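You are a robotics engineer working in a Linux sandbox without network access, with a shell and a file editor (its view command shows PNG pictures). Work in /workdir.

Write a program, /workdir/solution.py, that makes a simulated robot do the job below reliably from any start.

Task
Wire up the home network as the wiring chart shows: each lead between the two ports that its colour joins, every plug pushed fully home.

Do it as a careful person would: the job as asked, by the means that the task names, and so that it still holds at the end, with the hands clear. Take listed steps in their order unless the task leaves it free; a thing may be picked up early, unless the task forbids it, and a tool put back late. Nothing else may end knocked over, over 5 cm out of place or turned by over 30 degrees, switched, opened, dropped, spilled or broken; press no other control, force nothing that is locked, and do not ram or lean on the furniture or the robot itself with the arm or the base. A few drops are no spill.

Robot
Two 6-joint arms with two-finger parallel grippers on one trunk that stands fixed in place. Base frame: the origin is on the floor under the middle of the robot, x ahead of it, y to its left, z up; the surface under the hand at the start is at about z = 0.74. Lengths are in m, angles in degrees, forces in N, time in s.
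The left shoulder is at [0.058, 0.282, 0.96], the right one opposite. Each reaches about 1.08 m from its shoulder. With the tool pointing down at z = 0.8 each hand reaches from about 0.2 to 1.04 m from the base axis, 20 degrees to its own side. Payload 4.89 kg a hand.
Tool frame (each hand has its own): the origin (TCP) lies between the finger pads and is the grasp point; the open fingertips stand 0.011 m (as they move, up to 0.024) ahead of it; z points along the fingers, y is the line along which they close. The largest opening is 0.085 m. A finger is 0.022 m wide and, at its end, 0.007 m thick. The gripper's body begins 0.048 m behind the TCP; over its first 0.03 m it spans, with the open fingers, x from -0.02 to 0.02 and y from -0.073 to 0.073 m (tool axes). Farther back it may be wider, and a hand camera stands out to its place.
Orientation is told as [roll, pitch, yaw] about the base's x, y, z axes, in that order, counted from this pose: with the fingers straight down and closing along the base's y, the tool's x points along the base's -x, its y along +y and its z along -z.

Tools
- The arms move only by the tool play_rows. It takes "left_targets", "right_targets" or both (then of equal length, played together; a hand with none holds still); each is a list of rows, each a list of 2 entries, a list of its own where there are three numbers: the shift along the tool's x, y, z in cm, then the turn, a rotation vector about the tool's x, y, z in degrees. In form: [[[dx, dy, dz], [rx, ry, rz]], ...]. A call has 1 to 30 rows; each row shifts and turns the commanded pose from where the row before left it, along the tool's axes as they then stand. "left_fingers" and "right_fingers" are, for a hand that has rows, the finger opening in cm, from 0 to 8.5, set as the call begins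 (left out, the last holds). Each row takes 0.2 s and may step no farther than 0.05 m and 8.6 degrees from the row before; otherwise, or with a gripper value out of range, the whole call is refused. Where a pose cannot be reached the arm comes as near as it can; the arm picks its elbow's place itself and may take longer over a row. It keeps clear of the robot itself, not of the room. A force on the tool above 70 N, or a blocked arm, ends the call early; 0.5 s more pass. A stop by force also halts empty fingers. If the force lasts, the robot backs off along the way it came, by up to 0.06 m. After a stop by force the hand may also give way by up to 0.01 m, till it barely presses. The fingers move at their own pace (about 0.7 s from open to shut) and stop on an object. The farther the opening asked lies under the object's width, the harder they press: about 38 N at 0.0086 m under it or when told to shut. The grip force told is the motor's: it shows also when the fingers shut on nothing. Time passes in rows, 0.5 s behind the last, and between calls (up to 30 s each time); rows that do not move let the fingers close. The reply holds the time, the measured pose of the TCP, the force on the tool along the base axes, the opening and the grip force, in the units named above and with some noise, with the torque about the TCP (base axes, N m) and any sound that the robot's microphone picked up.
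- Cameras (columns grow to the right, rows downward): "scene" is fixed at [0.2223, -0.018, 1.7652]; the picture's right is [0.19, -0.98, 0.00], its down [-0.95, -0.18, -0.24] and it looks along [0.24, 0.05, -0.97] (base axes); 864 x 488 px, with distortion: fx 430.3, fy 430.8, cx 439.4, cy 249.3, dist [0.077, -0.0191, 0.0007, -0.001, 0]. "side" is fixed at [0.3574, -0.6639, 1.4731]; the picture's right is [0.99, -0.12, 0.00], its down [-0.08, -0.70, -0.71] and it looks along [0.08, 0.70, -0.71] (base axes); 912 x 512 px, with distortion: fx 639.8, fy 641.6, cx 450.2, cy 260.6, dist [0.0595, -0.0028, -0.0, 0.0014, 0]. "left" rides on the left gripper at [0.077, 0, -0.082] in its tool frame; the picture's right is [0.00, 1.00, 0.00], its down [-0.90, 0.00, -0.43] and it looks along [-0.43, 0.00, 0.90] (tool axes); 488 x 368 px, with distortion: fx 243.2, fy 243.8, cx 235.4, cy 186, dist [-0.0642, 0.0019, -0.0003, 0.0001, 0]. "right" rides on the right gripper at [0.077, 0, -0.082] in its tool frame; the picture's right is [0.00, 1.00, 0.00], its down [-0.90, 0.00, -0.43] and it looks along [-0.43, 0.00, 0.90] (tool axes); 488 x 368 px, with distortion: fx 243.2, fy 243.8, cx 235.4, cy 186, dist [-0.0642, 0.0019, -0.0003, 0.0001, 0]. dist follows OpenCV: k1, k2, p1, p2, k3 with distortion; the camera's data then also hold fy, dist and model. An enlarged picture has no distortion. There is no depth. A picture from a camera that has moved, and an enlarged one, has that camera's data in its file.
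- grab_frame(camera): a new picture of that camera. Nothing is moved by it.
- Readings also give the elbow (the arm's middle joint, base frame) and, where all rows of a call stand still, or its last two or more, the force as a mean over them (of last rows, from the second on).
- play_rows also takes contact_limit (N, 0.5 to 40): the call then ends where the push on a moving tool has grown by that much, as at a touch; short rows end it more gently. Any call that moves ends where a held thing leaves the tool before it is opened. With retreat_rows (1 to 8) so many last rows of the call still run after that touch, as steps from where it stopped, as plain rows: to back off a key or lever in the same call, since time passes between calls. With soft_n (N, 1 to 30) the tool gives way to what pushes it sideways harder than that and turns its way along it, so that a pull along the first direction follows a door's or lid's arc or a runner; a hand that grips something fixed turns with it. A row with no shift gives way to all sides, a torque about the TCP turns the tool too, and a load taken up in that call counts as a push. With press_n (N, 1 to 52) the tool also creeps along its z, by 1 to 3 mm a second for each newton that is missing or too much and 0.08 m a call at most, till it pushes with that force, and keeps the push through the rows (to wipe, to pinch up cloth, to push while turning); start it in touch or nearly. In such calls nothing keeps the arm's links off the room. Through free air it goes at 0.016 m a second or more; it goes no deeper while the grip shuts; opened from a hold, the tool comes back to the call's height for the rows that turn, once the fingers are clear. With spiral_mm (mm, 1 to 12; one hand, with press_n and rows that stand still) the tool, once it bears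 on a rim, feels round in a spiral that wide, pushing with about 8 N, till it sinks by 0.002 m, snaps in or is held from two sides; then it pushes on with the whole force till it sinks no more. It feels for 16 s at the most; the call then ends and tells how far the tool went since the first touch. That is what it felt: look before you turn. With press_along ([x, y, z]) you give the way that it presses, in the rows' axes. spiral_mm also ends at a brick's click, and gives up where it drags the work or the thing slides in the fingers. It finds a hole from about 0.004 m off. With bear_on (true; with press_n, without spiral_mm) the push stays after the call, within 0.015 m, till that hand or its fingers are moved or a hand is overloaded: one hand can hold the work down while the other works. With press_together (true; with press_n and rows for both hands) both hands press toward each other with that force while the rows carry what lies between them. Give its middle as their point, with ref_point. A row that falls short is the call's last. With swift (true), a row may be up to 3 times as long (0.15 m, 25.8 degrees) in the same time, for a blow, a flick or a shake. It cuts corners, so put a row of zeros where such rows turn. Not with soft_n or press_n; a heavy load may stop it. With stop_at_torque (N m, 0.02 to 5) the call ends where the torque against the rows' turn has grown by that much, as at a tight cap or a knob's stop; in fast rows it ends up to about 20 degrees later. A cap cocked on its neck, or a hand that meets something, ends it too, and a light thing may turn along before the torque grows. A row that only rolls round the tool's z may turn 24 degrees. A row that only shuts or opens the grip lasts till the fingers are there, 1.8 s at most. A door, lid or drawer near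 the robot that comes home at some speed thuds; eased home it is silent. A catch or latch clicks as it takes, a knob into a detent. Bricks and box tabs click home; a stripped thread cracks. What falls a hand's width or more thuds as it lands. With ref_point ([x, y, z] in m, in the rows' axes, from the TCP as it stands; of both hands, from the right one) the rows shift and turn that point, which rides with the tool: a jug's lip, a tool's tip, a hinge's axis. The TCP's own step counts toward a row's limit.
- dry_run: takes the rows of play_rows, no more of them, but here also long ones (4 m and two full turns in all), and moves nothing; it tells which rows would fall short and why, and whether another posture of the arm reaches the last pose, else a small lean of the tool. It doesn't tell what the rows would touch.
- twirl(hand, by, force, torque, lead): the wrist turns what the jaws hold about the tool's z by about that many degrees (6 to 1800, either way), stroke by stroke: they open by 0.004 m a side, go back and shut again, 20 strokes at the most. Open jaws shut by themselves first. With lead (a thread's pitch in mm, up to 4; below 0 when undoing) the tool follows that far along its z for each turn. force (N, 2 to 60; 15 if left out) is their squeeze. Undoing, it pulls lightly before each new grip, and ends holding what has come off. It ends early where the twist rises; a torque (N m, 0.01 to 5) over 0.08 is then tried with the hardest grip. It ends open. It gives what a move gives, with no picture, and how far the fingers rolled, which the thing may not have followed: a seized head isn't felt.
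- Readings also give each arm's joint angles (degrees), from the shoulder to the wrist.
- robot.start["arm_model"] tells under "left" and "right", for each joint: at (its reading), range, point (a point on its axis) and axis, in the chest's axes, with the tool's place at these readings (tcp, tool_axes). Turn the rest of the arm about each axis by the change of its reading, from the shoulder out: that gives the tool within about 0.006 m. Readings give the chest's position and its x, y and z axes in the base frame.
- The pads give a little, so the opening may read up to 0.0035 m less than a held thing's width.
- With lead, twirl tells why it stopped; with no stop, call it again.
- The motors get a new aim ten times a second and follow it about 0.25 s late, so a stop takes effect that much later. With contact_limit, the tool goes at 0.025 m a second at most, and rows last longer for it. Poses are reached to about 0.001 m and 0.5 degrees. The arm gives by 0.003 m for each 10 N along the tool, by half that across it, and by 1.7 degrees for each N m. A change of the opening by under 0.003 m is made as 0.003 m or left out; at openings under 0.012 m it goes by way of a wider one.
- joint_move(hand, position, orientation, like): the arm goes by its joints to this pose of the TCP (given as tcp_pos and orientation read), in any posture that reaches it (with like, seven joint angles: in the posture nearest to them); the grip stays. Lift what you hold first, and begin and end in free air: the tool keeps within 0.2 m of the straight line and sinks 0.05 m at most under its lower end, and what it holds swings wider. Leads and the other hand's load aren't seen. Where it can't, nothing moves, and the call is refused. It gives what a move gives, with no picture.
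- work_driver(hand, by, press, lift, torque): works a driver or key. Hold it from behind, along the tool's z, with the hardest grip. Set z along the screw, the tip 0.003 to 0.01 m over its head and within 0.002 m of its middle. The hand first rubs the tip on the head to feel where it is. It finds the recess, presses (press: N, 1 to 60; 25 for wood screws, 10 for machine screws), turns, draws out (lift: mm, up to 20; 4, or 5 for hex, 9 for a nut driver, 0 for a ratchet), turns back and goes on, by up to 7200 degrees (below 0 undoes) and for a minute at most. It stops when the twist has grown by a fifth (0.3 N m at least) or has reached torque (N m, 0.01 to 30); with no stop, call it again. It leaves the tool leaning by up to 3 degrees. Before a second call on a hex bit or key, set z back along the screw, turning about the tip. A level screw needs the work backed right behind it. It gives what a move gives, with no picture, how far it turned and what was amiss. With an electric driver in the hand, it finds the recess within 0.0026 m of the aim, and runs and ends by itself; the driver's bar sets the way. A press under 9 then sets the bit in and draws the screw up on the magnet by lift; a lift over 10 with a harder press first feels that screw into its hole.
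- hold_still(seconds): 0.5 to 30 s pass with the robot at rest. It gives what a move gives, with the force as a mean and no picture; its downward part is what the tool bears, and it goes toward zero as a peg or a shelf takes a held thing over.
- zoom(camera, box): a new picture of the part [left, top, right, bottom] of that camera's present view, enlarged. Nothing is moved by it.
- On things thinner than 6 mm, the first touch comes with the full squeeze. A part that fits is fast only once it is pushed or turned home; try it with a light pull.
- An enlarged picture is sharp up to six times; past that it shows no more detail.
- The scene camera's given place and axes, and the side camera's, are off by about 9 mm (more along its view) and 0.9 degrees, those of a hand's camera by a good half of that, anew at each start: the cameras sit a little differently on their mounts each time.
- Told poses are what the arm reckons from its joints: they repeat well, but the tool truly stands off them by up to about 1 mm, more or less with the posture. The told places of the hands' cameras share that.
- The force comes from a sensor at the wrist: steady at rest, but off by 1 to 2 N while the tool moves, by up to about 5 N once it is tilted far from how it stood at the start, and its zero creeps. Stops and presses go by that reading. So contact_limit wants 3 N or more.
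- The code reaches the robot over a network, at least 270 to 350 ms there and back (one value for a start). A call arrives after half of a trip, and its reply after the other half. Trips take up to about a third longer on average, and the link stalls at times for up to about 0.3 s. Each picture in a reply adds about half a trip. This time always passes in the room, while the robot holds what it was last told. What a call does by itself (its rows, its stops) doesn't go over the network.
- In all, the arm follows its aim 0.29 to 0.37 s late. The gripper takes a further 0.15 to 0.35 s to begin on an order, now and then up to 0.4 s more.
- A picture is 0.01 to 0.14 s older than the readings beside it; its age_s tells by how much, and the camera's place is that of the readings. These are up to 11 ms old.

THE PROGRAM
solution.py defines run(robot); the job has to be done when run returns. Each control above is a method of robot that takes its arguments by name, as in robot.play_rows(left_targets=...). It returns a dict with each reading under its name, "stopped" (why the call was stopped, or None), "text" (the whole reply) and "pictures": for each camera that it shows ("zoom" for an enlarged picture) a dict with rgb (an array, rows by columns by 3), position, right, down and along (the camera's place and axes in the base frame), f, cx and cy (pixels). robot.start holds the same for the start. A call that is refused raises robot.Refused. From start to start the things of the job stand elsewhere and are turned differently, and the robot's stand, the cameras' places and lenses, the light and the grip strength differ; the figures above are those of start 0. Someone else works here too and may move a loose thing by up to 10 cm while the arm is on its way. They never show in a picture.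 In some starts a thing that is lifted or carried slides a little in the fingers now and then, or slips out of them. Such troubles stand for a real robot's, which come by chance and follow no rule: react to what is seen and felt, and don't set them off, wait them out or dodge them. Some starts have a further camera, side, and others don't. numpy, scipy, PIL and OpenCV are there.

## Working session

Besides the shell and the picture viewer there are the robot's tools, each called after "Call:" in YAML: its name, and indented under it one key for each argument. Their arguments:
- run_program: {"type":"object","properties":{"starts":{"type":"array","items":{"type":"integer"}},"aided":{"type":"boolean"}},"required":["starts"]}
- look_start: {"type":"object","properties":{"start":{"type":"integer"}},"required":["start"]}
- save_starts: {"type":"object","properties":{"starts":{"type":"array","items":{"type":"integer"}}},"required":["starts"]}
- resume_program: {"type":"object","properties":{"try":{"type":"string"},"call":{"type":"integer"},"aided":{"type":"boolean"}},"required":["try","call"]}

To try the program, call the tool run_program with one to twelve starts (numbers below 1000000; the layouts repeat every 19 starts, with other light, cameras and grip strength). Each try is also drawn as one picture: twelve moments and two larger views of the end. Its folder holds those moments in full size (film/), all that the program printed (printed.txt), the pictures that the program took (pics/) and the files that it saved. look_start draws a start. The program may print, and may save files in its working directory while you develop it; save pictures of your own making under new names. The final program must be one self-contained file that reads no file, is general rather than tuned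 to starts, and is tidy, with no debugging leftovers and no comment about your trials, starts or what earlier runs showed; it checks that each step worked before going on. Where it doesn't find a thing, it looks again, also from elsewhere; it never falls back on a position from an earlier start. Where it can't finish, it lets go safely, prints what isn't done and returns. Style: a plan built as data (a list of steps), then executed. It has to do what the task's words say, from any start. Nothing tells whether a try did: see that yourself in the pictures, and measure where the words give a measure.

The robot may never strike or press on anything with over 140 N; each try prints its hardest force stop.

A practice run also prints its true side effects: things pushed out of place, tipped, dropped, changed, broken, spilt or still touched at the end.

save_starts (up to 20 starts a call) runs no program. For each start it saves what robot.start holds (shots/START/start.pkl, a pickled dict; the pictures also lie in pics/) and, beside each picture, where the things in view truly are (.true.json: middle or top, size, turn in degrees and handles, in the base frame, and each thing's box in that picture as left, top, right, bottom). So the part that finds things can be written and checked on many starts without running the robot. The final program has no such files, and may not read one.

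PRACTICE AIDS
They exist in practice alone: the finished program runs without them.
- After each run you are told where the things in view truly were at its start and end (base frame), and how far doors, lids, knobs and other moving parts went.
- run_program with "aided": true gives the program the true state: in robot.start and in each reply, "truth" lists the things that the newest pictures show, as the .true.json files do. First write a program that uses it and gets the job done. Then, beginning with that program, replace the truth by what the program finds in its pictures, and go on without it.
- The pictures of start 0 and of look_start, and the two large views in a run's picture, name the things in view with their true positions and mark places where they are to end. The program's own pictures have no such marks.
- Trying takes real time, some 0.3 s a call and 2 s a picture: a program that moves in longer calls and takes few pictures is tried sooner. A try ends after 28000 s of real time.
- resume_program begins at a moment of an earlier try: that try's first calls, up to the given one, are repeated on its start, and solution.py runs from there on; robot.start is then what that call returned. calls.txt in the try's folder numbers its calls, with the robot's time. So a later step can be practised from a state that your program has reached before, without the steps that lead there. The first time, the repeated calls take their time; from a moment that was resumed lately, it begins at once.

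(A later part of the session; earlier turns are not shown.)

```bash
cd /workdir; cat src/40_plugs.py
```

```text
# ---------------------------------------------------------------- plugs in pictures


@dataclass
class Plug:
    """A plug: pos is the middle of its body's front end, and its x axis points to its tip."""
    colour: str
    kind: str
    pos: np.ndarray
    angles: np.ndarray
    score: float = 0.0
    strands: np.ndarray = None

    def world(self, points):
        return self.pos + np.asarray(points) @ turned(self.angles).T

    @property
    def middle(self):
        return self.world([-BODY_LENGTH / 2, 0.0, 0.0])

    @property
    def on_side(self):
        return abs(self.angles[0]) > 45.0

    @property
    def section(self):
        """Its width and height as it lies."""
        _, wide, high = BODIES[self.kind]
        return (high, wide) if self.on_side else (wide, high)


def kinds_of(colour):
    return sorted({PORTS[name][1] for name in CHART[colour]})


def ramp(values, low, high):
    return np.clip((values - low) / (high - low), 0.0, 1.0).astype(np.float32)


def tints(rgb, white):
    """Log brightness and how red, yellow and blue each pixel is, against a neutral colour."""
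    red, green, blue = np.moveaxis(np.log((rgb + 3.0 * white) / white), -1, 0)
    warm, sunny = red - green, green - blue
    return (red + green + blue) / 3, {"red": warm - 0.6 * np.abs(sunny),
                                      "yellow": sunny - 2.0 * np.abs(warm - 0.18),
                                      "blue": -1.5 * sunny - 0.5 * np.abs(warm + 0.28)}


def likeness(rgb, white, cell):
    """For each lead's colour, how like it each pixel of a view from above is, from 0 to 1."""
    light, hues = tints(cv2.GaussianBlur(rgb, (0, 0), 0.6), white)
    size = np.maximum(np.round(np.array(light.shape[::-1]) * cell / 0.002).astype(int), 2)
    coarse = np.clip(cv2.resize(light, tuple(size), interpolation=cv2.INTER_AREA) * 45.0, 0, 255).astype(np.uint8)
    lift = light - cv2.resize(cv2.medianBlur(coarse, 25), light.shape[::-1]) / 45.0
    maps = {"red": ramp(hues["red"], 0.2, 0.5), "yellow": ramp(hues["yellow"], 0.3, 0.7), "blue": ramp(hues["blue"], 0.2, 0.45)}
    plain = 1.0 - ramp(np.maximum.reduce(list(hues.values())), 0.15, 0.35)
    return {**maps, "black": plain * ramp(-lift, 0.2, 0.45), "white": plain * ramp(lift, 0.08, 0.28)}


def table_top(rgb, seen, skipped, white, cell):
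    """Where a view from above shows the table: all but wide patches that are coloured, dark, rough or unseen."""
    red, green, blue = np.moveaxis(np.log((cv2.GaussianBlur(rgb, (0, 0), 0.001 / cell) + 3.0 * white) / white), -1, 0)
    ripple = cv2.GaussianBlur(np.abs(green - cv2.GaussianBlur(green, (0, 0), 0.002 / cell)), (0, 0), 0.003 / cell)
    other = ((np.hypot(red - green, green - blue) > 0.12) | (green < np.median(green) - 0.6)
             | (ripple > max(0.012, 1.8 * np.percentile(ripple[seen], 30))))
    small, large = (np.ones((2 * round(size / cell / 2) + 1,) * 2, np.uint8) for size in (0.008, 0.075))
    other = cv2.morphologyEx(((other & ~skipped) | ~seen).astype(np.uint8), cv2.MORPH_CLOSE, small)
    return seen & (cv2.morphologyEx(other, cv2.MORPH_OPEN, large) == 0)


def stencil(kind, wide, yaw, cell):
    """Weights that add up to 1 over a lone plug of that width, with its middle at the centre."""
    half = round(0.044 / cell)
    x, y = (half - np.indices((2 * half + 1,) * 2)) * cell
    cosine, sine, _ = heading(yaw)
    along, aside = x * cosine + y * sine, np.abs(y * cosine - x * sine)
    end = BODY_LENGTH / 2

    def band(back, front, inner, outer):
        edges = np.minimum.reduce([along - back, front - along, aside - inner, outer - aside])
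        weights = ramp(edges, -cell / 2, cell / 2)
        return weights / weights.sum()

    return (0.45 * band(-end + 0.001, end - 0.001, -1.0, wide / 2 - 0.001)
            + 0.25 * band(-end + 0.002, end - 0.002, wide / 2 - 0.003, wide / 2 - 0.0007)
            + 0.17 * band(-end - BOOT_LENGTH, -end, -1.0, 0.0025)
            + 0.13 * band(-end - 0.022, -end - BOOT_LENGTH, -1.0, 0.0016)
            - 0.45 * band(-end, end, wide / 2 + 0.0015, wide / 2 + 0.0045)
            - 0.25 * band(-end - 0.010, -end - 0.002, 0.0048, wide / 2 + 0.002)
            - 0.12 * band(end + 0.002, end + 0.009, -1.0, wide / 2 + 0.001)
            - 0.12 * band(end + 0.016, end + 0.026, -1.0, 0.003))


def match_plugs(colour, like, grid, yaw, allowed, turns=36):
    """The plugs of a colour in a view from above whose top points along yaw, the best first."""
    cell = float(np.linalg.norm(grid[0, 0] - grid[0, 1]))
    poses = [(kind, turn) for kind in kinds_of(colour) for turn in np.arange(turns) * 360.0 / turns]
    scores, which = np.zeros(like.shape, np.float32), np.zeros(like.shape, int)
    for index, (kind, turn) in enumerate(poses):
        fits = cv2.filter2D(like, -1, stencil(kind, BODIES[kind][1], turn, cell), borderType=cv2.BORDER_CONSTANT)
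        which[fits > scores] = index
        scores = np.maximum(scores, fits)
    scores[~allowed] = 0.0
    plugs = []
    while len(plugs) < 5 and scores.max() > 0.4:
        _, score, _, (column, row) = cv2.minMaxLoc(scores)
        kind, turn = poses[which[row, column]]
        front = grid[row, column] + BODY_LENGTH / 2 * heading(yaw + turn)
        plugs.append(Plug(colour, kind, front, np.array([0.0, 0.0, wrapped(yaw + turn)]), score))
        cv2.circle(scores, (column, row), round(0.013 / cell), 0.0, -1)
    return plugs


def solids(kind):
    """Points on the surface of a plug's body, boot and tip, which are each convex."""
    corners = np.array([[x, y, z] for x in (-1, 1) for y in (-1, 1) for z in (-1, 1)], float)
    octant = np.array([[i, j, 6 - i - j] for i in range(7) for j in range(7 - i)], float)
    octant /= np.linalg.norm(octant, axis=1, keepdims=True)
    half = np.array(BODIES[kind]) / 2
    body = (corners[:, None] * (half - ROUNDING + ROUNDING * octant)).reshape(-1, 3) - [half[0], 0, 0]
    around = np.linspace(0.0, 2 * math.pi, 24, endpoint=False)
    ring = np.c_[np.zeros(24), np.cos(around), np.sin(around)]
    boot = np.r_[BOOT_RADII[0] * ring - [2 * half[0], 0, 0], BOOT_RADII[1] * ring - [2 * half[0] + BOOT_LENGTH, 0, 0]]
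    length, wide, high = TIPS[kind]
    rim = ring * wide / 2 if kind == "barrel" else corners[4:] * [0, wide / 2, high / 2]
    return body, boot, np.r_[rim, rim + [length, 0, 0]]


def outline(plug, shot):
    """Points of the plug's coloured outline in a picture (in its own frame), with their outward normals."""
    parts = solids(plug.kind)
    pixels = [shot.project(plug.world(part)).astype(np.float32) for part in parts]
    orders = [cv2.convexHull(flat, returnPoints=False)[:, 0] for flat in pixels]
    eye = (shot.origin - plug.pos) @ turned(plug.angles)
    points, normals = [], []
    for part, hidden_by in ((0, (1, 2) if eye[0] > 0.0 else (1,)), (1, (0,))):
        loop = np.r_[orders[part], orders[part][0]]
        flat = pixels[part][loop]
        run = np.r_[0.0, np.cumsum(np.linalg.norm(np.diff(flat, axis=0), axis=1))]
        spots = np.arange(0.0, run[-1], 0.0008 * shot.focal / np.linalg.norm(eye))
        side = np.searchsorted(run, spots, side="right") - 1
        share = ((spots - run[side]) / (run[side + 1] - run[side]))[:, None]
        local = parts[part][loop[side]] * (1 - share) + parts[part][loop[side + 1]] * share
        along = (flat[side + 1] - flat[side]) / (run[side + 1] - run[side])[:, None]
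        where = shot.project(plug.world(local))
        keep = shot.holds(where, 6.0)
        for other in hidden_by:
            hull = pixels[other][orders[other]]
            keep &= np.array([cv2.pointPolygonTest(hull, (float(u), float(v)), True) < -2.0 for u, v in where])
        if part == 1:
            keep &= local[:, 0] > -BODY_LENGTH - BOOT_LENGTH + 1e-5
        points.append(local[keep])
        normals.append(np.c_[along[:, 1], -along[:, 0]][keep])
    return np.concatenate(points), np.concatenate(normals)


def contrast(shot, colour, white):
    """A picture in which a plug of that colour is higher than what lies round it."""
    light, hues = tints(cv2.GaussianBlur(shot.rgb, (0, 0), 0.8), white)
    if colour in hues:
        return np.clip(hues[colour], 0.05, 0.8).astype(np.float32)
    return (light if colour == "white" else -light).astype(np.float32)


def edges(plug, shot, image, reach):
    """Where the picture has the edge for each point of the outline, and how strong it is."""
    points, normals = outline(plug, shot)
    pixel = np.linalg.norm(plug.middle - shot.origin) / shot.focal
    start = shot.project(plug.world(points))
    span = max(3, round(reach / pixel))
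    offsets = np.arange(-span - 2, span + 3)
    lines = (start[:, None] + offsets[:, None] * normals[:, None]).astype(np.float32)
    if not len(lines):
        return points, normals, start, np.zeros(0), pixel
    profile = cv2.remap(image, lines, None, cv2.INTER_LINEAR, borderMode=cv2.BORDER_REPLICATE)
    drop = profile[:, :-4] + profile[:, 1:-3] - profile[:, 3:-1] - profile[:, 4:]
    drop = cv2.blur(drop, (1, 3))
    best = np.clip(np.argmax(drop * (1.0 - 0.5 * (offsets[2:-2] / span) ** 2), axis=1), 1, 2 * span - 1)
    a, b, c = (drop[np.arange(len(best)), best + step] for step in (-1, 0, 1))
    found = best - span + np.clip(0.5 * (a - c) / np.minimum(a - 2 * b + c, -1e-6), -0.5, 0.5)
    return points, normals, start + found[:, None] * normals, ramp(b, 0.05, 0.3), pixel


def posed(plug, moves):
    """The front end and angles of a plug shifted (ahead, aside, up) and turned about its middle."""
    angles = plug.angles + moves[..., 3:]
    middle = plug.middle + moves[..., :3] @ turned([0.0, 0.0, plug.angles[2]]).T
    return middle + BODY_LENGTH / 2 * turned(angles)[..., 0], angles


def edge_maps(image, normals):
    """For eight directions, how sharply the picture falls along each; and the nearest one for each normal."""
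    slopes = np.stack([cv2.Sobel(image, cv2.CV_32F, 1, 0), cv2.Sobel(image, cv2.CV_32F, 0, 1)], axis=-1) / 8.0
    size = np.linalg.norm(slopes, axis=-1) + 1e-6
    falls = [-slopes @ heading(45.0 * k)[:2] for k in range(8)]
    which = np.round(np.arctan2(normals[:, 1], normals[:, 0]) / (math.pi / 4)).astype(int) % 8
    return [ramp(fall, 0.015, 0.07) * ramp(fall / size, 0.6, 0.85) for fall in falls], which


def search_poses(plug, shots, images, leeway):
    """Try thousands of poses round a plug's, closing in on that whose outline best lies on edges."""
    random = np.random.default_rng(0)
    outlines = [[part[::2] for part in outline(plug, shot)] for shot in shots]
    maps = [edge_maps(image, normals) for image, (_, normals) in zip(images, outlines)]
    trials = np.r_[np.zeros((1, 6)), random.uniform(-2.2, 2.2, (20000, 6))]
    for blur, kept in ((0.0012, 400), (0.0009, 200), (0.0006, 100), (0.0004, 30), (0.0002, 1)):
        pos, angles = posed(plug, trials * leeway)
        frames, merits = turned(angles).transpose(0, 2, 1), []
        for shot, (points, _), (falls, which) in zip(shots, outlines, maps):
            spread = blur * shot.focal / np.linalg.norm(plug.middle - shot.origin)
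            disc = cv2.getStructuringElement(cv2.MORPH_ELLIPSE, (2 * int(0.8 * spread) + 1,) * 2)
            pixels = shot.project(pos[:, None] + points @ frames).astype(np.float32)
            for k in np.unique(which):
                near = cv2.GaussianBlur(cv2.dilate(falls[k], disc), (0, 0), 0.6 * spread)
                merits.append(cv2.remap(near, pixels[:, which == k], None, cv2.INTER_LINEAR))
        merit = np.concatenate(merits, axis=1).mean(axis=1) - 0.003 * (trials ** 2).sum(axis=1)
        best = trials[np.argsort(-merit)[:kept]]
        scatter = np.minimum(0.8 * blur * np.array([1.0, 1.0, 1.0, 5000.0, 4000.0, 3000.0]) / leeway, 0.7)
        trials = np.r_[best, np.repeat(best, 6000 // kept, axis=0) + scatter * random.normal(size=(6000, 6))]
    return best[0]


def fit_plug(plug, shots, white, leeway):
    """Move a plug's outline onto its edges in the pictures.

    leeway tells how far it may be off ahead, aside and up, and in roll, pitch and yaw.
    The score of the result is the part of the outline that lies on an edge.
    """
    if min(len(outline(plug, shot)[0]) for shot in shots) < 20:
        return replace(plug, score=0.0)
    images, leeway = [contrast(shot, plug.colour, white) for shot in shots], np.asarray(leeway, float)

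    def moved(values):
        pos, angles = posed(plug, values * leeway)
        return replace(plug, pos=pos, angles=angles)

    def misses(values, found):
        trial = moved(values)
        return np.concatenate([((shot.project(trial.world(points)) - targets) * normals).sum(axis=1) * pixel
                               for shot, (points, normals, targets, _, pixel) in zip(shots, found)])

    values = search_poses(plug, shots, images, leeway)
    for reach in (0.0015, 0.001, 0.0007, 0.0005):
        found = [edges(moved(values), shot, image, reach) for shot, image in zip(shots, images)]
        strength = np.concatenate([item[3] for item in found])
        if len(strength) < 20:
            return replace(plug, score=0.0)
        for _ in range(4):
            miss = misses(values, found)
            slopes = np.array([misses(values + 1e-3 * unit, found) - miss for unit in np.eye(6)]).T / 1e-3
            weights = strength / (1.0 + (miss / (0.3 * reach)) ** 2) ** 2 / (0.0004 + 0.5 * reach) ** 2
            values -= np.linalg.solve(slopes.T @ (slopes * weights[:, None]) + np.eye(6), slopes.T @ (weights * miss) + values)
    return replace(moved(values), score=float(np.mean(strength * (np.abs(misses(values, found)) < 0.0003))))
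```

```bash
cd /workdir; sed -n 1,420p src/50_hand.py
```

```text
# ---------------------------------------------------------------- handling one plug

CELL = 0.001
FINGER_REACH = 0.024
GRIP_BACK = 0.0145
GRIP_HEIGHT = 0.0188
THINNEST_PLUG = 0.007
THINNEST_CABLE = 0.0008
CABLE_OPENING = 0.013
CABLE_STEP = 0.005
TRAVEL_HEIGHT = 0.125
CLEAR_HEIGHT = 0.3
RACK_HEIGHT = 0.082
RACK_HALF_LENGTH = 0.315


@dataclass
class Grip:
    """Where a held plug's front end lies from the TCP (x ahead, z up), and how it is pitched."""
    plug: Plug
    offset: np.ndarray
    pitch: float

    def plug_in(self, hand):
        return replace(self.plug, pos=hand.pos + turned(hand.angles) @ self.offset,
                       angles=hand.angles + [self.plug.angles[0], self.pitch, 0.0])

    def tool_pose(self, front, yaw):
        """The tool pose in which the plug lies level with its front end at that point."""
        angles = np.array([0.0, -self.pitch, yaw])
        return front - turned(angles) @ self.offset, angles


def over(hand, pos, height=TRAVEL_HEIGHT):
    return np.array([pos[0], pos[1], hand.rack.origin[2] + height])


def gripper_points(pos, angles, opening):
    """Points on the sides of the gripper and under its camera."""
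    heights = np.arange(-FINGER_REACH, 0.0701, 0.004)
    wide = np.interp(heights, [-FINGER_REACH, -0.005, 0.027, 0.07], [opening / 2 + 0.007, opening / 2 + 0.017, opening / 2 + 0.033, 0.066])
    deep = np.interp(heights, [-FINGER_REACH, 0.027, 0.046, 0.047], [0.011, 0.015, 0.015, 0.02])
    points = [np.c_[x * deep, y * wide, heights] for x in (-1, 1) for y in np.linspace(-1, 1, 9)]
    points.append(np.array([[x, y, 0.062] for x in (-0.1, -0.055) for y in (-0.025, 0.025)]))
    return pos + np.concatenate(points) @ turned(angles).T


def off_table(hand, pos, angles, opening, gap):
    """The TCP's place, raised if need be so that the gripper keeps a gap to the table."""
    return pos + max(0.0, hand.rack.origin[2] + gap - gripper_points(pos, angles, opening)[:, 2].min()) * UP


def has_room(rack, seated, pos, angles, opening):
    """Whether the gripper can come down to this pose past the devices and the plugs in them."""
    x, y, z = rack.local(gripper_points(pos, angles, opening)).T
    hits = (x > -0.002) & (np.abs(y) < RACK_HALF_LENGTH) & (z < RACK_HEIGHT)
    for name in seated:
        half = np.where(x > -0.04, 0.011, 0.005)
        hits |= (x > -0.06) & (np.abs(y - PORTS[name][0]) < half) & (z < PORT_HEIGHT + half)
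    return not hits.any()


def grasp_pose(hand, plug):
    """The tool pose for gripping a plug, leaning back for one that points up, and the opening to come down with."""
    yaw = hand.yaw_for(plug.middle, plug.angles[2])
    angles = np.array([0.0, max(plug.angles[1], -25.0) if plug.angles[1] < -4.5 else 0.0, yaw])
    opening = plug.section[0] + 0.010 + 0.0005 * abs(wrapped(yaw - plug.angles[2]))
    pos = plug.world([-GRIP_BACK, 0.0, 0.0]) + turned(angles) @ [0.0, 0.0, GRIP_HEIGHT]
    return off_table(hand, pos, angles, opening, 0.0008), angles, opening


@dataclass
class View:
    """A level rectangle seen from above: its points, their colours, which were seen, and which leads they are like."""
    grid: np.ndarray
    rgb: np.ndarray
    seen: np.ndarray
    like: dict

    @property
    def cables(self):
        return np.maximum.reduce(list(self.like.values()))

    def pixels(self, points):
        """The rows and columns of points."""
        corner = self.grid[0, 0]
        return (points - corner) @ np.array([self.grid[1, 0] - corner, self.grid[0, 1] - corner]).T / CELL ** 2

    def sample(self, image, points):
        return map_coordinates(image, np.moveaxis(self.pixels(points), -1, 0), order=1)


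def top_view(shots, white, middle, yaw, extent):
    ahead, left = heading(yaw), heading(yaw + 90.0)
    shape = tuple(round(side / CELL) for side in extent)
    grid = plane_grid(middle + extent[0] / 2 * ahead + extent[1] / 2 * left, -CELL * ahead, -CELL * left, shape)
    rgb, seen = mosaic(shots, grid)
    if not seen.any():
        raise Setback("the camera did not get the place in view")
    rgb[~seen] = np.median(rgb[seen], axis=0)
    return View(grid, rgb, seen, likeness(rgb, white, CELL))


def strands_near(shot, white, plug):
    """The points (x, y in the plug's frame) at which cable other than its own end lies round a plug."""
    view = top_view([shot], white, plug.middle - 0.002 * UP, plug.angles[2], (0.13, 0.09))
    x, y, _ = np.moveaxis((view.grid - plug.pos) @ turned([0.0, 0.0, plug.angles[2]]), -1, 0)
    body = (x < 0.006) & (np.abs(y) < np.where(x > -BODY_LENGTH - 0.004, plug.section[0] / 2 + 0.0025, 0.0055))
    tip = (x > -0.002) & (x < TIPS[plug.kind][0] + 0.007) & (np.abs(y) < TIPS[plug.kind][1] / 2 + 0.003)
    light = tints(view.rgb, white)[0].astype(np.float32)
    masks = {colour: values > 0.95 for colour, values in view.like.items()}
    masks["black"] &= ~body & ~tip & (light < np.median(light) - 0.6)
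    masks["white"] = ~tip & (view.like["white"] > 0.15) & (cv2.morphologyEx(light, cv2.MORPH_TOPHAT, np.ones((7, 7))) > 0.14)
    masks[plug.colour] &= ~body
    found = np.zeros(x.shape, bool)
    for mask in masks.values():
        mask = cv2.morphologyEx((view.seen & mask).astype(np.uint8), cv2.MORPH_OPEN, np.ones((2, 2)))
        _, labels, stats, _ = cv2.connectedComponentsWithStats(mask)
        found |= (mask > 0) & (np.hypot(stats[:, 2], stats[:, 3]) > 16)[labels]
    return np.c_[x[found], y[found]]


def fit_guess(hand, guess, shots):
    """The best fit of either kind of a lead's plugs round a guess, lying flat or on its side, low or propped up."""
    fits = []
    for height in (0.009, 0.026):
        sight = guess.middle - shots[-1].origin
        pos = guess.pos + sight * (hand.rack.origin[2] + height - guess.middle[2]) / sight[2]
        for roll in (0.0, 90.0):
            for kind in kinds_of(guess.colour):
                if not roll or kind != "barrel" and max(fit.score for fit in fits) < 0.85:
                    start = Plug(guess.colour, kind, pos, np.array([roll, 0.0, guess.angles[2]]))
                    fit = fit_plug(start, shots, hand.white, [0.004, 0.003, 0.004, 12.0, 12.0, 6.0])
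                    fits.append(replace(fit, score=fit.score - 0.0005 * roll))
        if max(fit.score for fit in fits) > 0.6:
            break
    return max(fits, key=lambda fit: fit.score)


def examine(hand, plug):
    """Look at a plug from nearby, from two sides, and give its exact kind and pose."""
    pos, (_, _, yaw), opening = grasp_pose(hand, plug)
    aside = heading(yaw + 90.0)
    if aside @ heading(hand.rack.yaw) * (hand.rack.local(pos)[0] + 0.15) > 0.0:
        aside = -aside
    shots = []
    for spot in (over(hand, pos + 0.06 * aside, TRAVEL_HEIGHT + 0.02), over(hand, pos)):
        hand.travel(spot, [0.0, 0.0, yaw], fingers=opening, settle=1)
        shots.append(hand.look(plug.middle, 2.8))
    view = top_view(shots[1:], hand.white, plug.middle, yaw, (0.13, 0.13))
    near = view.seen & (np.linalg.norm(view.grid - plug.middle, axis=-1) < 0.02)
    best = replace(plug, score=0.0)
    for guess in match_plugs(plug.colour, view.like[plug.colour], view.grid, yaw, near)[:2] + [plug]:
        if best.score < 0.6:
            best = max(best, fit_guess(hand, guess, shots), key=lambda fit: fit.score)
    if best.score < 0.42 or any(np.linalg.norm(best.pos - hand.rack.port(name)) < 0.005 for name in CHART[plug.colour]):
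        raise Setback("no loose plug where one seemed to lie")
    if abs(best.angles[1]) < 4.5 and best.middle[2] < over(hand, best.pos, best.section[1] / 2 + 0.0035)[2]:
        flat = replace(best, pos=over(hand, best.pos, best.section[1] / 2), angles=best.angles * [1.0, 0.0, 1.0])
        best = fit_plug(flat, shots[1:], hand.white, [0.002, 0.002, 0.00005, 3.0, 0.1, 2.0])
    return replace(best, strands=strands_near(shots[1], hand.white, best))


def lower(hand, pos, angles):
    """Come down to a pose, the last part slowly; tell whether nothing was in the way."""
    done = (hand.go(pos + 0.006 * UP, angles, step=0.005, contact_limit=4.0)
            and hand.go(pos, angles, step=0.0015, contact_limit=4.0))
    if not done:
        hand.shift(0.0005 * UP)
    return done


def rise(hand, fingers=None, height=TRAVEL_HEIGHT):
    """Lift the empty hand; if a loop of cable holds a finger, follow its pull till it slips off."""
    if fingers is not None:
        hand.grip(fingers)
    idle = hand.force
    for _ in range(6):
        goal = over(hand, hand.aim, height)
        if hand.aim[2] > goal[2] - 0.002 or hand.go(goal, step=0.015, contact_limit=6.0):
            return
        hand.shift(0.04 * heading(bearing(hand.force - idle)) - 0.01 * UP, step=0.01, contact_limit=8.0)
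    raise Setback("a finger is caught in a lead")


def crowded(plug, opening):
    """Whether other cable lies where the fingers would close on a plug."""
    x, y = plug.strands.T
    return np.sum((x > -BODY_LENGTH - 0.004) & (x < -0.002) & (np.abs(y) < opening / 2 + 0.006)) > 20


def pick(hand, plug, seated):
    """Grip a plug by the sides of its body, and draw it from under any cable on its tip."""
    pos, angles, opening = grasp_pose(hand, plug)
    hand.go(over(hand, pos), angles, fingers=opening)
    lower(hand, pos, angles)
    if hand.pos[2] > pos[2] + 0.0055:
        raise Setback("the fingers came down on something")
    seen = fit_plug(plug, [hand.look(plug.middle, 2.8)], hand.white, [0.006, 0.002, 0.0007, 4.0, 3.0, 5.0])
    if seen.score < 0.4:
        raise Setback("the plug has moved")
    pos = grasp_pose(hand, replace(seen, angles=np.r_[plug.angles[:2], seen.angles[2]]))[0]
    if np.linalg.norm(pos[:2] - hand.pos[:2]) > 0.002 and has_room(hand.rack, seated, pos, angles, opening):
        hand.go(np.r_[pos[:2], hand.aim[2]], step=0.003, contact_limit=6.0)
    width = hand.grip(0.0)
    if width < THINNEST_PLUG:
        raise Setback("the fingers shut on nothing")
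    offset = turned(hand.angles).T @ (seen.pos - hand.pos) * [1.0, 0.0, 1.0]
    lies = [replace(seen, kind=kind, angles=np.array([roll, 0.0, 0.0])) for kind in kinds_of(plug.colour) for roll in (0.0, 90.0)]
    grip = Grip(min(lies, key=lambda lie: abs(lie.section[0] - width)), offset, seen.angles[1] - hand.angles[1])
    x, y = plug.strands.T
    back = hand.aim - 0.022 * heading(angles[2]) + 0.002 * UP
    if np.any((x > -BODY_LENGTH / 2) & (x < TIPS[plug.kind][0]) & (np.abs(y) < 0.012)) and has_room(hand.rack, seated, back, angles, width):
        hand.go(back, step=0.004, contact_limit=4.0)
    return grip


def carry(hand, pos, angles):
    """Lift the held plug and take it over a pose, stopping if its lead catches."""
    for spot, turn in ((over(hand, hand.aim), hand.aim_angles), (over(hand, pos), angles)):
        arrived = hand.travel(spot, turn, step=0.02, contact_limit=6.0)
        if hand.width < THINNEST_PLUG:
            raise Setback("the plug slipped out")
        if not arrived:
            raise Setback("the lead is caught")


def drag_pose(rack, plug):
    """The tool pose in which the shut fingertips lie on a plug."""
    x, y, z = rack.local(plug.middle)
    return rack.world([min(x + 0.003, -0.0175), y, z + plug.section[1] / 2 + FINGER_REACH]), np.array([0.0, 0.0, rack.yaw])


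def drag_out(hand, plug, distance):
    """Lay the shut fingertips on a plug, and draw it till it is that far from the devices."""
    rack = hand.rack
    pos, angles = drag_pose(rack, plug)
    hand.go(over(hand, pos), angles, fingers=0.0)
    if hand.go(pos + 0.008 * UP, step=0.005, contact_limit=4.0):
        hand.go(over(hand, pos, plug.section[1] + FINGER_REACH - 0.004), step=0.001, contact_limit=3.0)
    if not hand.stopped or hand.pos[2] > pos[2] + 0.008:
        raise Setback("the fingertips did not meet the plug")
    depth = rack.local(plug.middle)[0]
    way = -heading(rack.yaw) * (distance + depth + 0.022)
    if depth > -0.013:
        way = -0.018 * heading(rack.yaw) - 0.035 * heading(plug.angles[2])
    hand.shift(-0.0013 * UP)
    hand.shift(way, step=0.004, contact_limit=12.0)
    rise(hand)


def follow_cable(view, plug):
    """Points along a plug's cable, from its boot on, found by keeping the best of many smooth paths."""
    like = cv2.GaussianBlur(np.maximum(view.like[plug.colour], 0.4 * view.cables), (0, 0), 0.001 / CELL)
    bends = np.arange(-30.0, 31.0, 6.0)
    paths = plug.world([[-BODY_LENGTH - BOOT_LENGTH, aside, 0.0] for aside in (-0.002, 0.0, 0.002)])[:, None]
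    yaws, merits = np.full(3, plug.angles[2] + 180.0), np.zeros(3)
    for _ in range(40):
        ways = (yaws[:, None] + bends).ravel()
        ends = np.repeat(paths[:, -1], len(bends), axis=0) + CABLE_STEP * heading(ways)
        gains = (merits[:, None] - (bends / 36.0) ** 2).ravel() + view.sample(like, ends)
        order = np.argsort(-gains)
        distinct = np.unique(np.round(np.c_[ends[order] / 0.0015, ways[order] / 12.0]), axis=0, return_index=True)[1]
        kept = order[np.sort(distinct)[:300]]
        paths, yaws, merits = np.concatenate([paths[kept // len(bends)], ends[kept, None]], axis=1), ways[kept], gains[kept]
    return paths[0]


@dataclass
class Hold:
    """A place at which to grip a plug's cable: the tool's pose, the yaw away from the plug, and how far off that is."""
    pos: np.ndarray
    angles: np.ndarray
    away: float
    length: float


def cable_holds(hand, view, plug, path, seated):
    """The places at which a hand can grip a plug's cable; those near the plug and clear of other cable first."""
    under_fingers = [[x, side * y, 0.0] for x in np.linspace(-0.014, 0.014, 15) for y in (0.006, 0.008, 0.01, 0.012, 0.014) for side in (-1, 1)]
    cables, holds = view.cables, []
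    for index in range(3, len(path) - 2):
        away = bearing(path[index + 2] - path[index - 2])
        facing = hand.arm_heading(path[index])
        hold = Hold(over(hand, path[index], FINGER_REACH + 0.0008), np.array([0.0, 0.0, facing + wrapped(2.0 * (away - facing)) / 2.0]),
                    away, BODY_LENGTH / 2 + BOOT_LENGTH + index * CABLE_STEP)
        own = view.sample(view.like[plug.colour], path[index - 2:index + 3]).mean()
        crowding = view.sample(cables, path[index] + under_fingers @ turned(hold.angles).T).mean()
        if own > 0.5 and hand.slack(hold.pos, hold.angles) > 0.015 and has_room(hand.rack, seated, hold.pos, hold.angles, CABLE_OPENING):
            holds.append((2.0 * crowding + 0.1 * (1.0 - own) + 0.6 * abs(hold.length - 0.05), index, hold))
    return [hold for _, _, hold in sorted(holds)]


def tug(hand, colour, hold, pos, angles):
    """Grip a plug's cable, and draw the plug after the hand to that pose."""
    hand.travel(over(hand, hold.pos), hold.angles, fingers=CABLE_OPENING, settle=1)
    ground = over(hand, hold.pos, 0.004)
    view = top_view([hand.look(ground, 2.8)], hand.white, ground, hold.angles[2], (0.09, 0.09))
    offsets = np.linspace(-0.008, 0.008, 17)
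    across, along = (np.outer(offsets, heading(hold.angles[2] + turn)) for turn in (90.0, 0.0))
    ridge = view.sample(cv2.GaussianBlur(view.like[colour], (0, 0), 0.0015 / CELL), ground + across[:, None] + along).mean(axis=1)
    if ridge.max() < 0.4:
        raise Setback("the cable is not where it seemed to lie")
    spot = hold.pos + across[np.argmax(ridge - 20.0 * np.abs(offsets))]
    hand.go(over(hand, spot))
    lower(hand, spot, hold.angles)
    if hand.pos[2] > spot[2] + 0.006:
        raise Setback("the fingers came down on something")
    if hand.grip(0.0) < THINNEST_CABLE:
        raise Setback("the fingers shut on nothing")
    if hand.go(np.r_[hand.aim[:2], pos[2]] + 0.025 * heading(hold.away), step=0.005, contact_limit=5.0):
        hand.go(pos, angles, step=0.01, contact_limit=5.0)
    rise(hand, CABLE_OPENING + 0.005)


def put_down(hand, grip, place, roll):
    """Lay the held plug on the table at a place, rolled by so much."""
    angles = np.array([roll, -np.clip(grip.pitch, -10.0, 25.0), hand.yaw_for(place.pos, place.angles[2])])
    pos = over(hand, place.pos, grip.plug.section[1] / 2 + 0.001) - turned(angles) @ grip.offset
    pos = off_table(hand, pos, angles, hand.width + 0.012, 0.002)
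    carry(hand, pos, angles)
    lower(hand, pos, angles)
    rise(hand, hand.width + 0.012)


def measure_grip(hand, grip):
    """Look at the held plug; give the grip as it is now, or None, and the picture."""
    known = grip.plug_in(hand)
    shot = hand.look(known.world([-0.005, 0.0, 0.0]), 2.5)
    for leeway in ([0.003, 0.0007, 0.0008, 1.0, 3.0, 1.0], [0.006, 0.0007, 0.003, 1.0, 12.0, 1.0]):
        seen = fit_plug(known, [shot], hand.white, leeway)
        if seen.score > 0.3:
            return Grip(grip.plug, turned(hand.angles).T @ (seen.pos - hand.pos), seen.angles[1] - hand.angles[1]), shot
    return None, shot


def snapped_in(hand):
    return "snap" in hand.heard or "click" in hand.heard


def push_home(hand, grip, port):
    """Push the held plug into a port till it goes no farther; tell whether it snapped in."""
    inward, tip = heading(hand.rack.yaw), TIPS[grip.plug.kind][0]
    idle, snapped, push = hand.force @ inward, False, 0.0
    gap = (port - grip.plug_in(hand).pos) @ inward
    for _ in range(14):
        before, stroke = gap, 0.002 if push > 35.0 else 0.004
        hand.shift(stroke * inward, step=0.001)
        push, gap = idle - hand.force @ inward, (port - grip.plug_in(hand).pos) @ inward
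        snapped = snapped or snapped_in(hand)
        on_face = push > 10.0 and gap > tip - 0.003 and before - gap < 0.15 * stroke
        if hand.stopped or on_face or push > (25.0 if snapped else 56.0) or gap < -0.006:
            break
    hand.go(hand.pos, hand.aim_angles)
    return snapped


def feel_for_port(hand):
    """Feel round with the held plug's tip on the device till it finds the hole; tell whether it snapped in."""
    hand.play([STILL] * 2, press_n=12.0, spiral_mm=5.0, press_along=(hand.axes.T @ heading(hand.rack.yaw)).tolist())
    hand.rest()
    return snapped_in(hand)


def insert(hand, grip, name):
    """Bring the held plug before a port, line it up by sight and push it home; tell whether that worked."""
    rack = hand.rack
    port, inward, tip = rack.port(name), heading(rack.yaw), TIPS[grip.plug.kind][0]
    carry(hand, *grip.tool_pose(port - (tip + 0.013) * inward, rack.yaw))
    for up in (0.0005, 0.002, -0.002):
        if not hand.go(*grip.tool_pose(port - (tip + 0.013) * inward, rack.yaw), step=0.005, settle=1, contact_limit=6.0):
            if (port - grip.plug_in(hand).pos) @ inward > tip - 0.002:
                return False
            break
        grip, shot = measure_grip(hand, grip)
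        if grip is None or not -8.0 < grip.pitch < 28.0 or grip.offset[0] < 0.011:
            return False
        aim = locate_port(shot, rack, name, port)
        if aim is None:
            aim, grip = port, replace(grip, offset=grip.offset * [1.0, 0.0, 1.0])
        aim = aim + up * UP
        if not hand.go(*grip.tool_pose(aim - (tip + 0.006) * inward, rack.yaw), step=0.004, contact_limit=5.0):
            continue
        for gap in (0.003, 0.001):
            hand.trim(*grip.tool_pose(aim - (tip + gap) * inward, rack.yaw), 0.002 * inward)
        home = push_home(hand, grip, port)
        if not home and (port - grip.plug_in(hand).pos) @ inward > tip - 0.003:
            home = feel_for_port(hand) | push_home(hand, grip, port)
        if hand.width < THINNEST_PLUG:
            raise Setback("the plug slipped out")
        seen = None if home else measure_grip(hand, grip)[0]
        if home or (seen is not None and (port - seen.plug_in(hand).pos) @ inward < 0.002):
            break
        grip = seen or grip
    else:
        hand.shift(-0.025 * inward, step=0.005, contact_limit=25.0)
        return False
    rise(hand, hand.width + 0.012)
    return True


def press_again(hand, plug, name):
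    """Grip a plug that stands in its port, and push it home."""
    pos, angles = plug.world([-GRIP_BACK - 0.002, 0.0, GRIP_HEIGHT]), np.array([0.0, 0.0, hand.rack.yaw])
    hand.go(over(hand, pos), angles, fingers=plug.section[0] + 0.01)
    if lower(hand, pos, angles) and hand.grip(0.0) > THINNEST_PLUG:
        push_home(hand, Grip(plug, turned(hand.angles).T @ (plug.pos - hand.pos), 0.0), hand.rack.port(name))
    rise(hand, plug.section[0] + 0.012)


def plug_in_port(hand, colour, name):
    """Look at a port from above, from up to three places; give the plug that is in it, or None."""
    rack = hand.rack
    home = Plug(colour, PORTS[name][1], rack.port(name) - 0.001 * heading(rack.yaw), np.array([0.0, 0.0, rack.yaw]))
    for aside in (0.0, 0.04, -0.04):
        hand.travel(over(hand, home.world([-0.015, hand.sign * aside, 0.0]), TRAVEL_HEIGHT + 0.02), home.angles, fingers=0.03, settle=1)
        fit = fit_plug(home, [hand.look(home.middle, 4.0)], hand.white, [0.004, 0.001, 0.0002, 1.0, 1.5, 2.0])
        if fit.score > 0.45:
            return fit
```

```bash
cd /workdir; sed -n '421,$p' src/50_hand.py
```

```text
    return None
```

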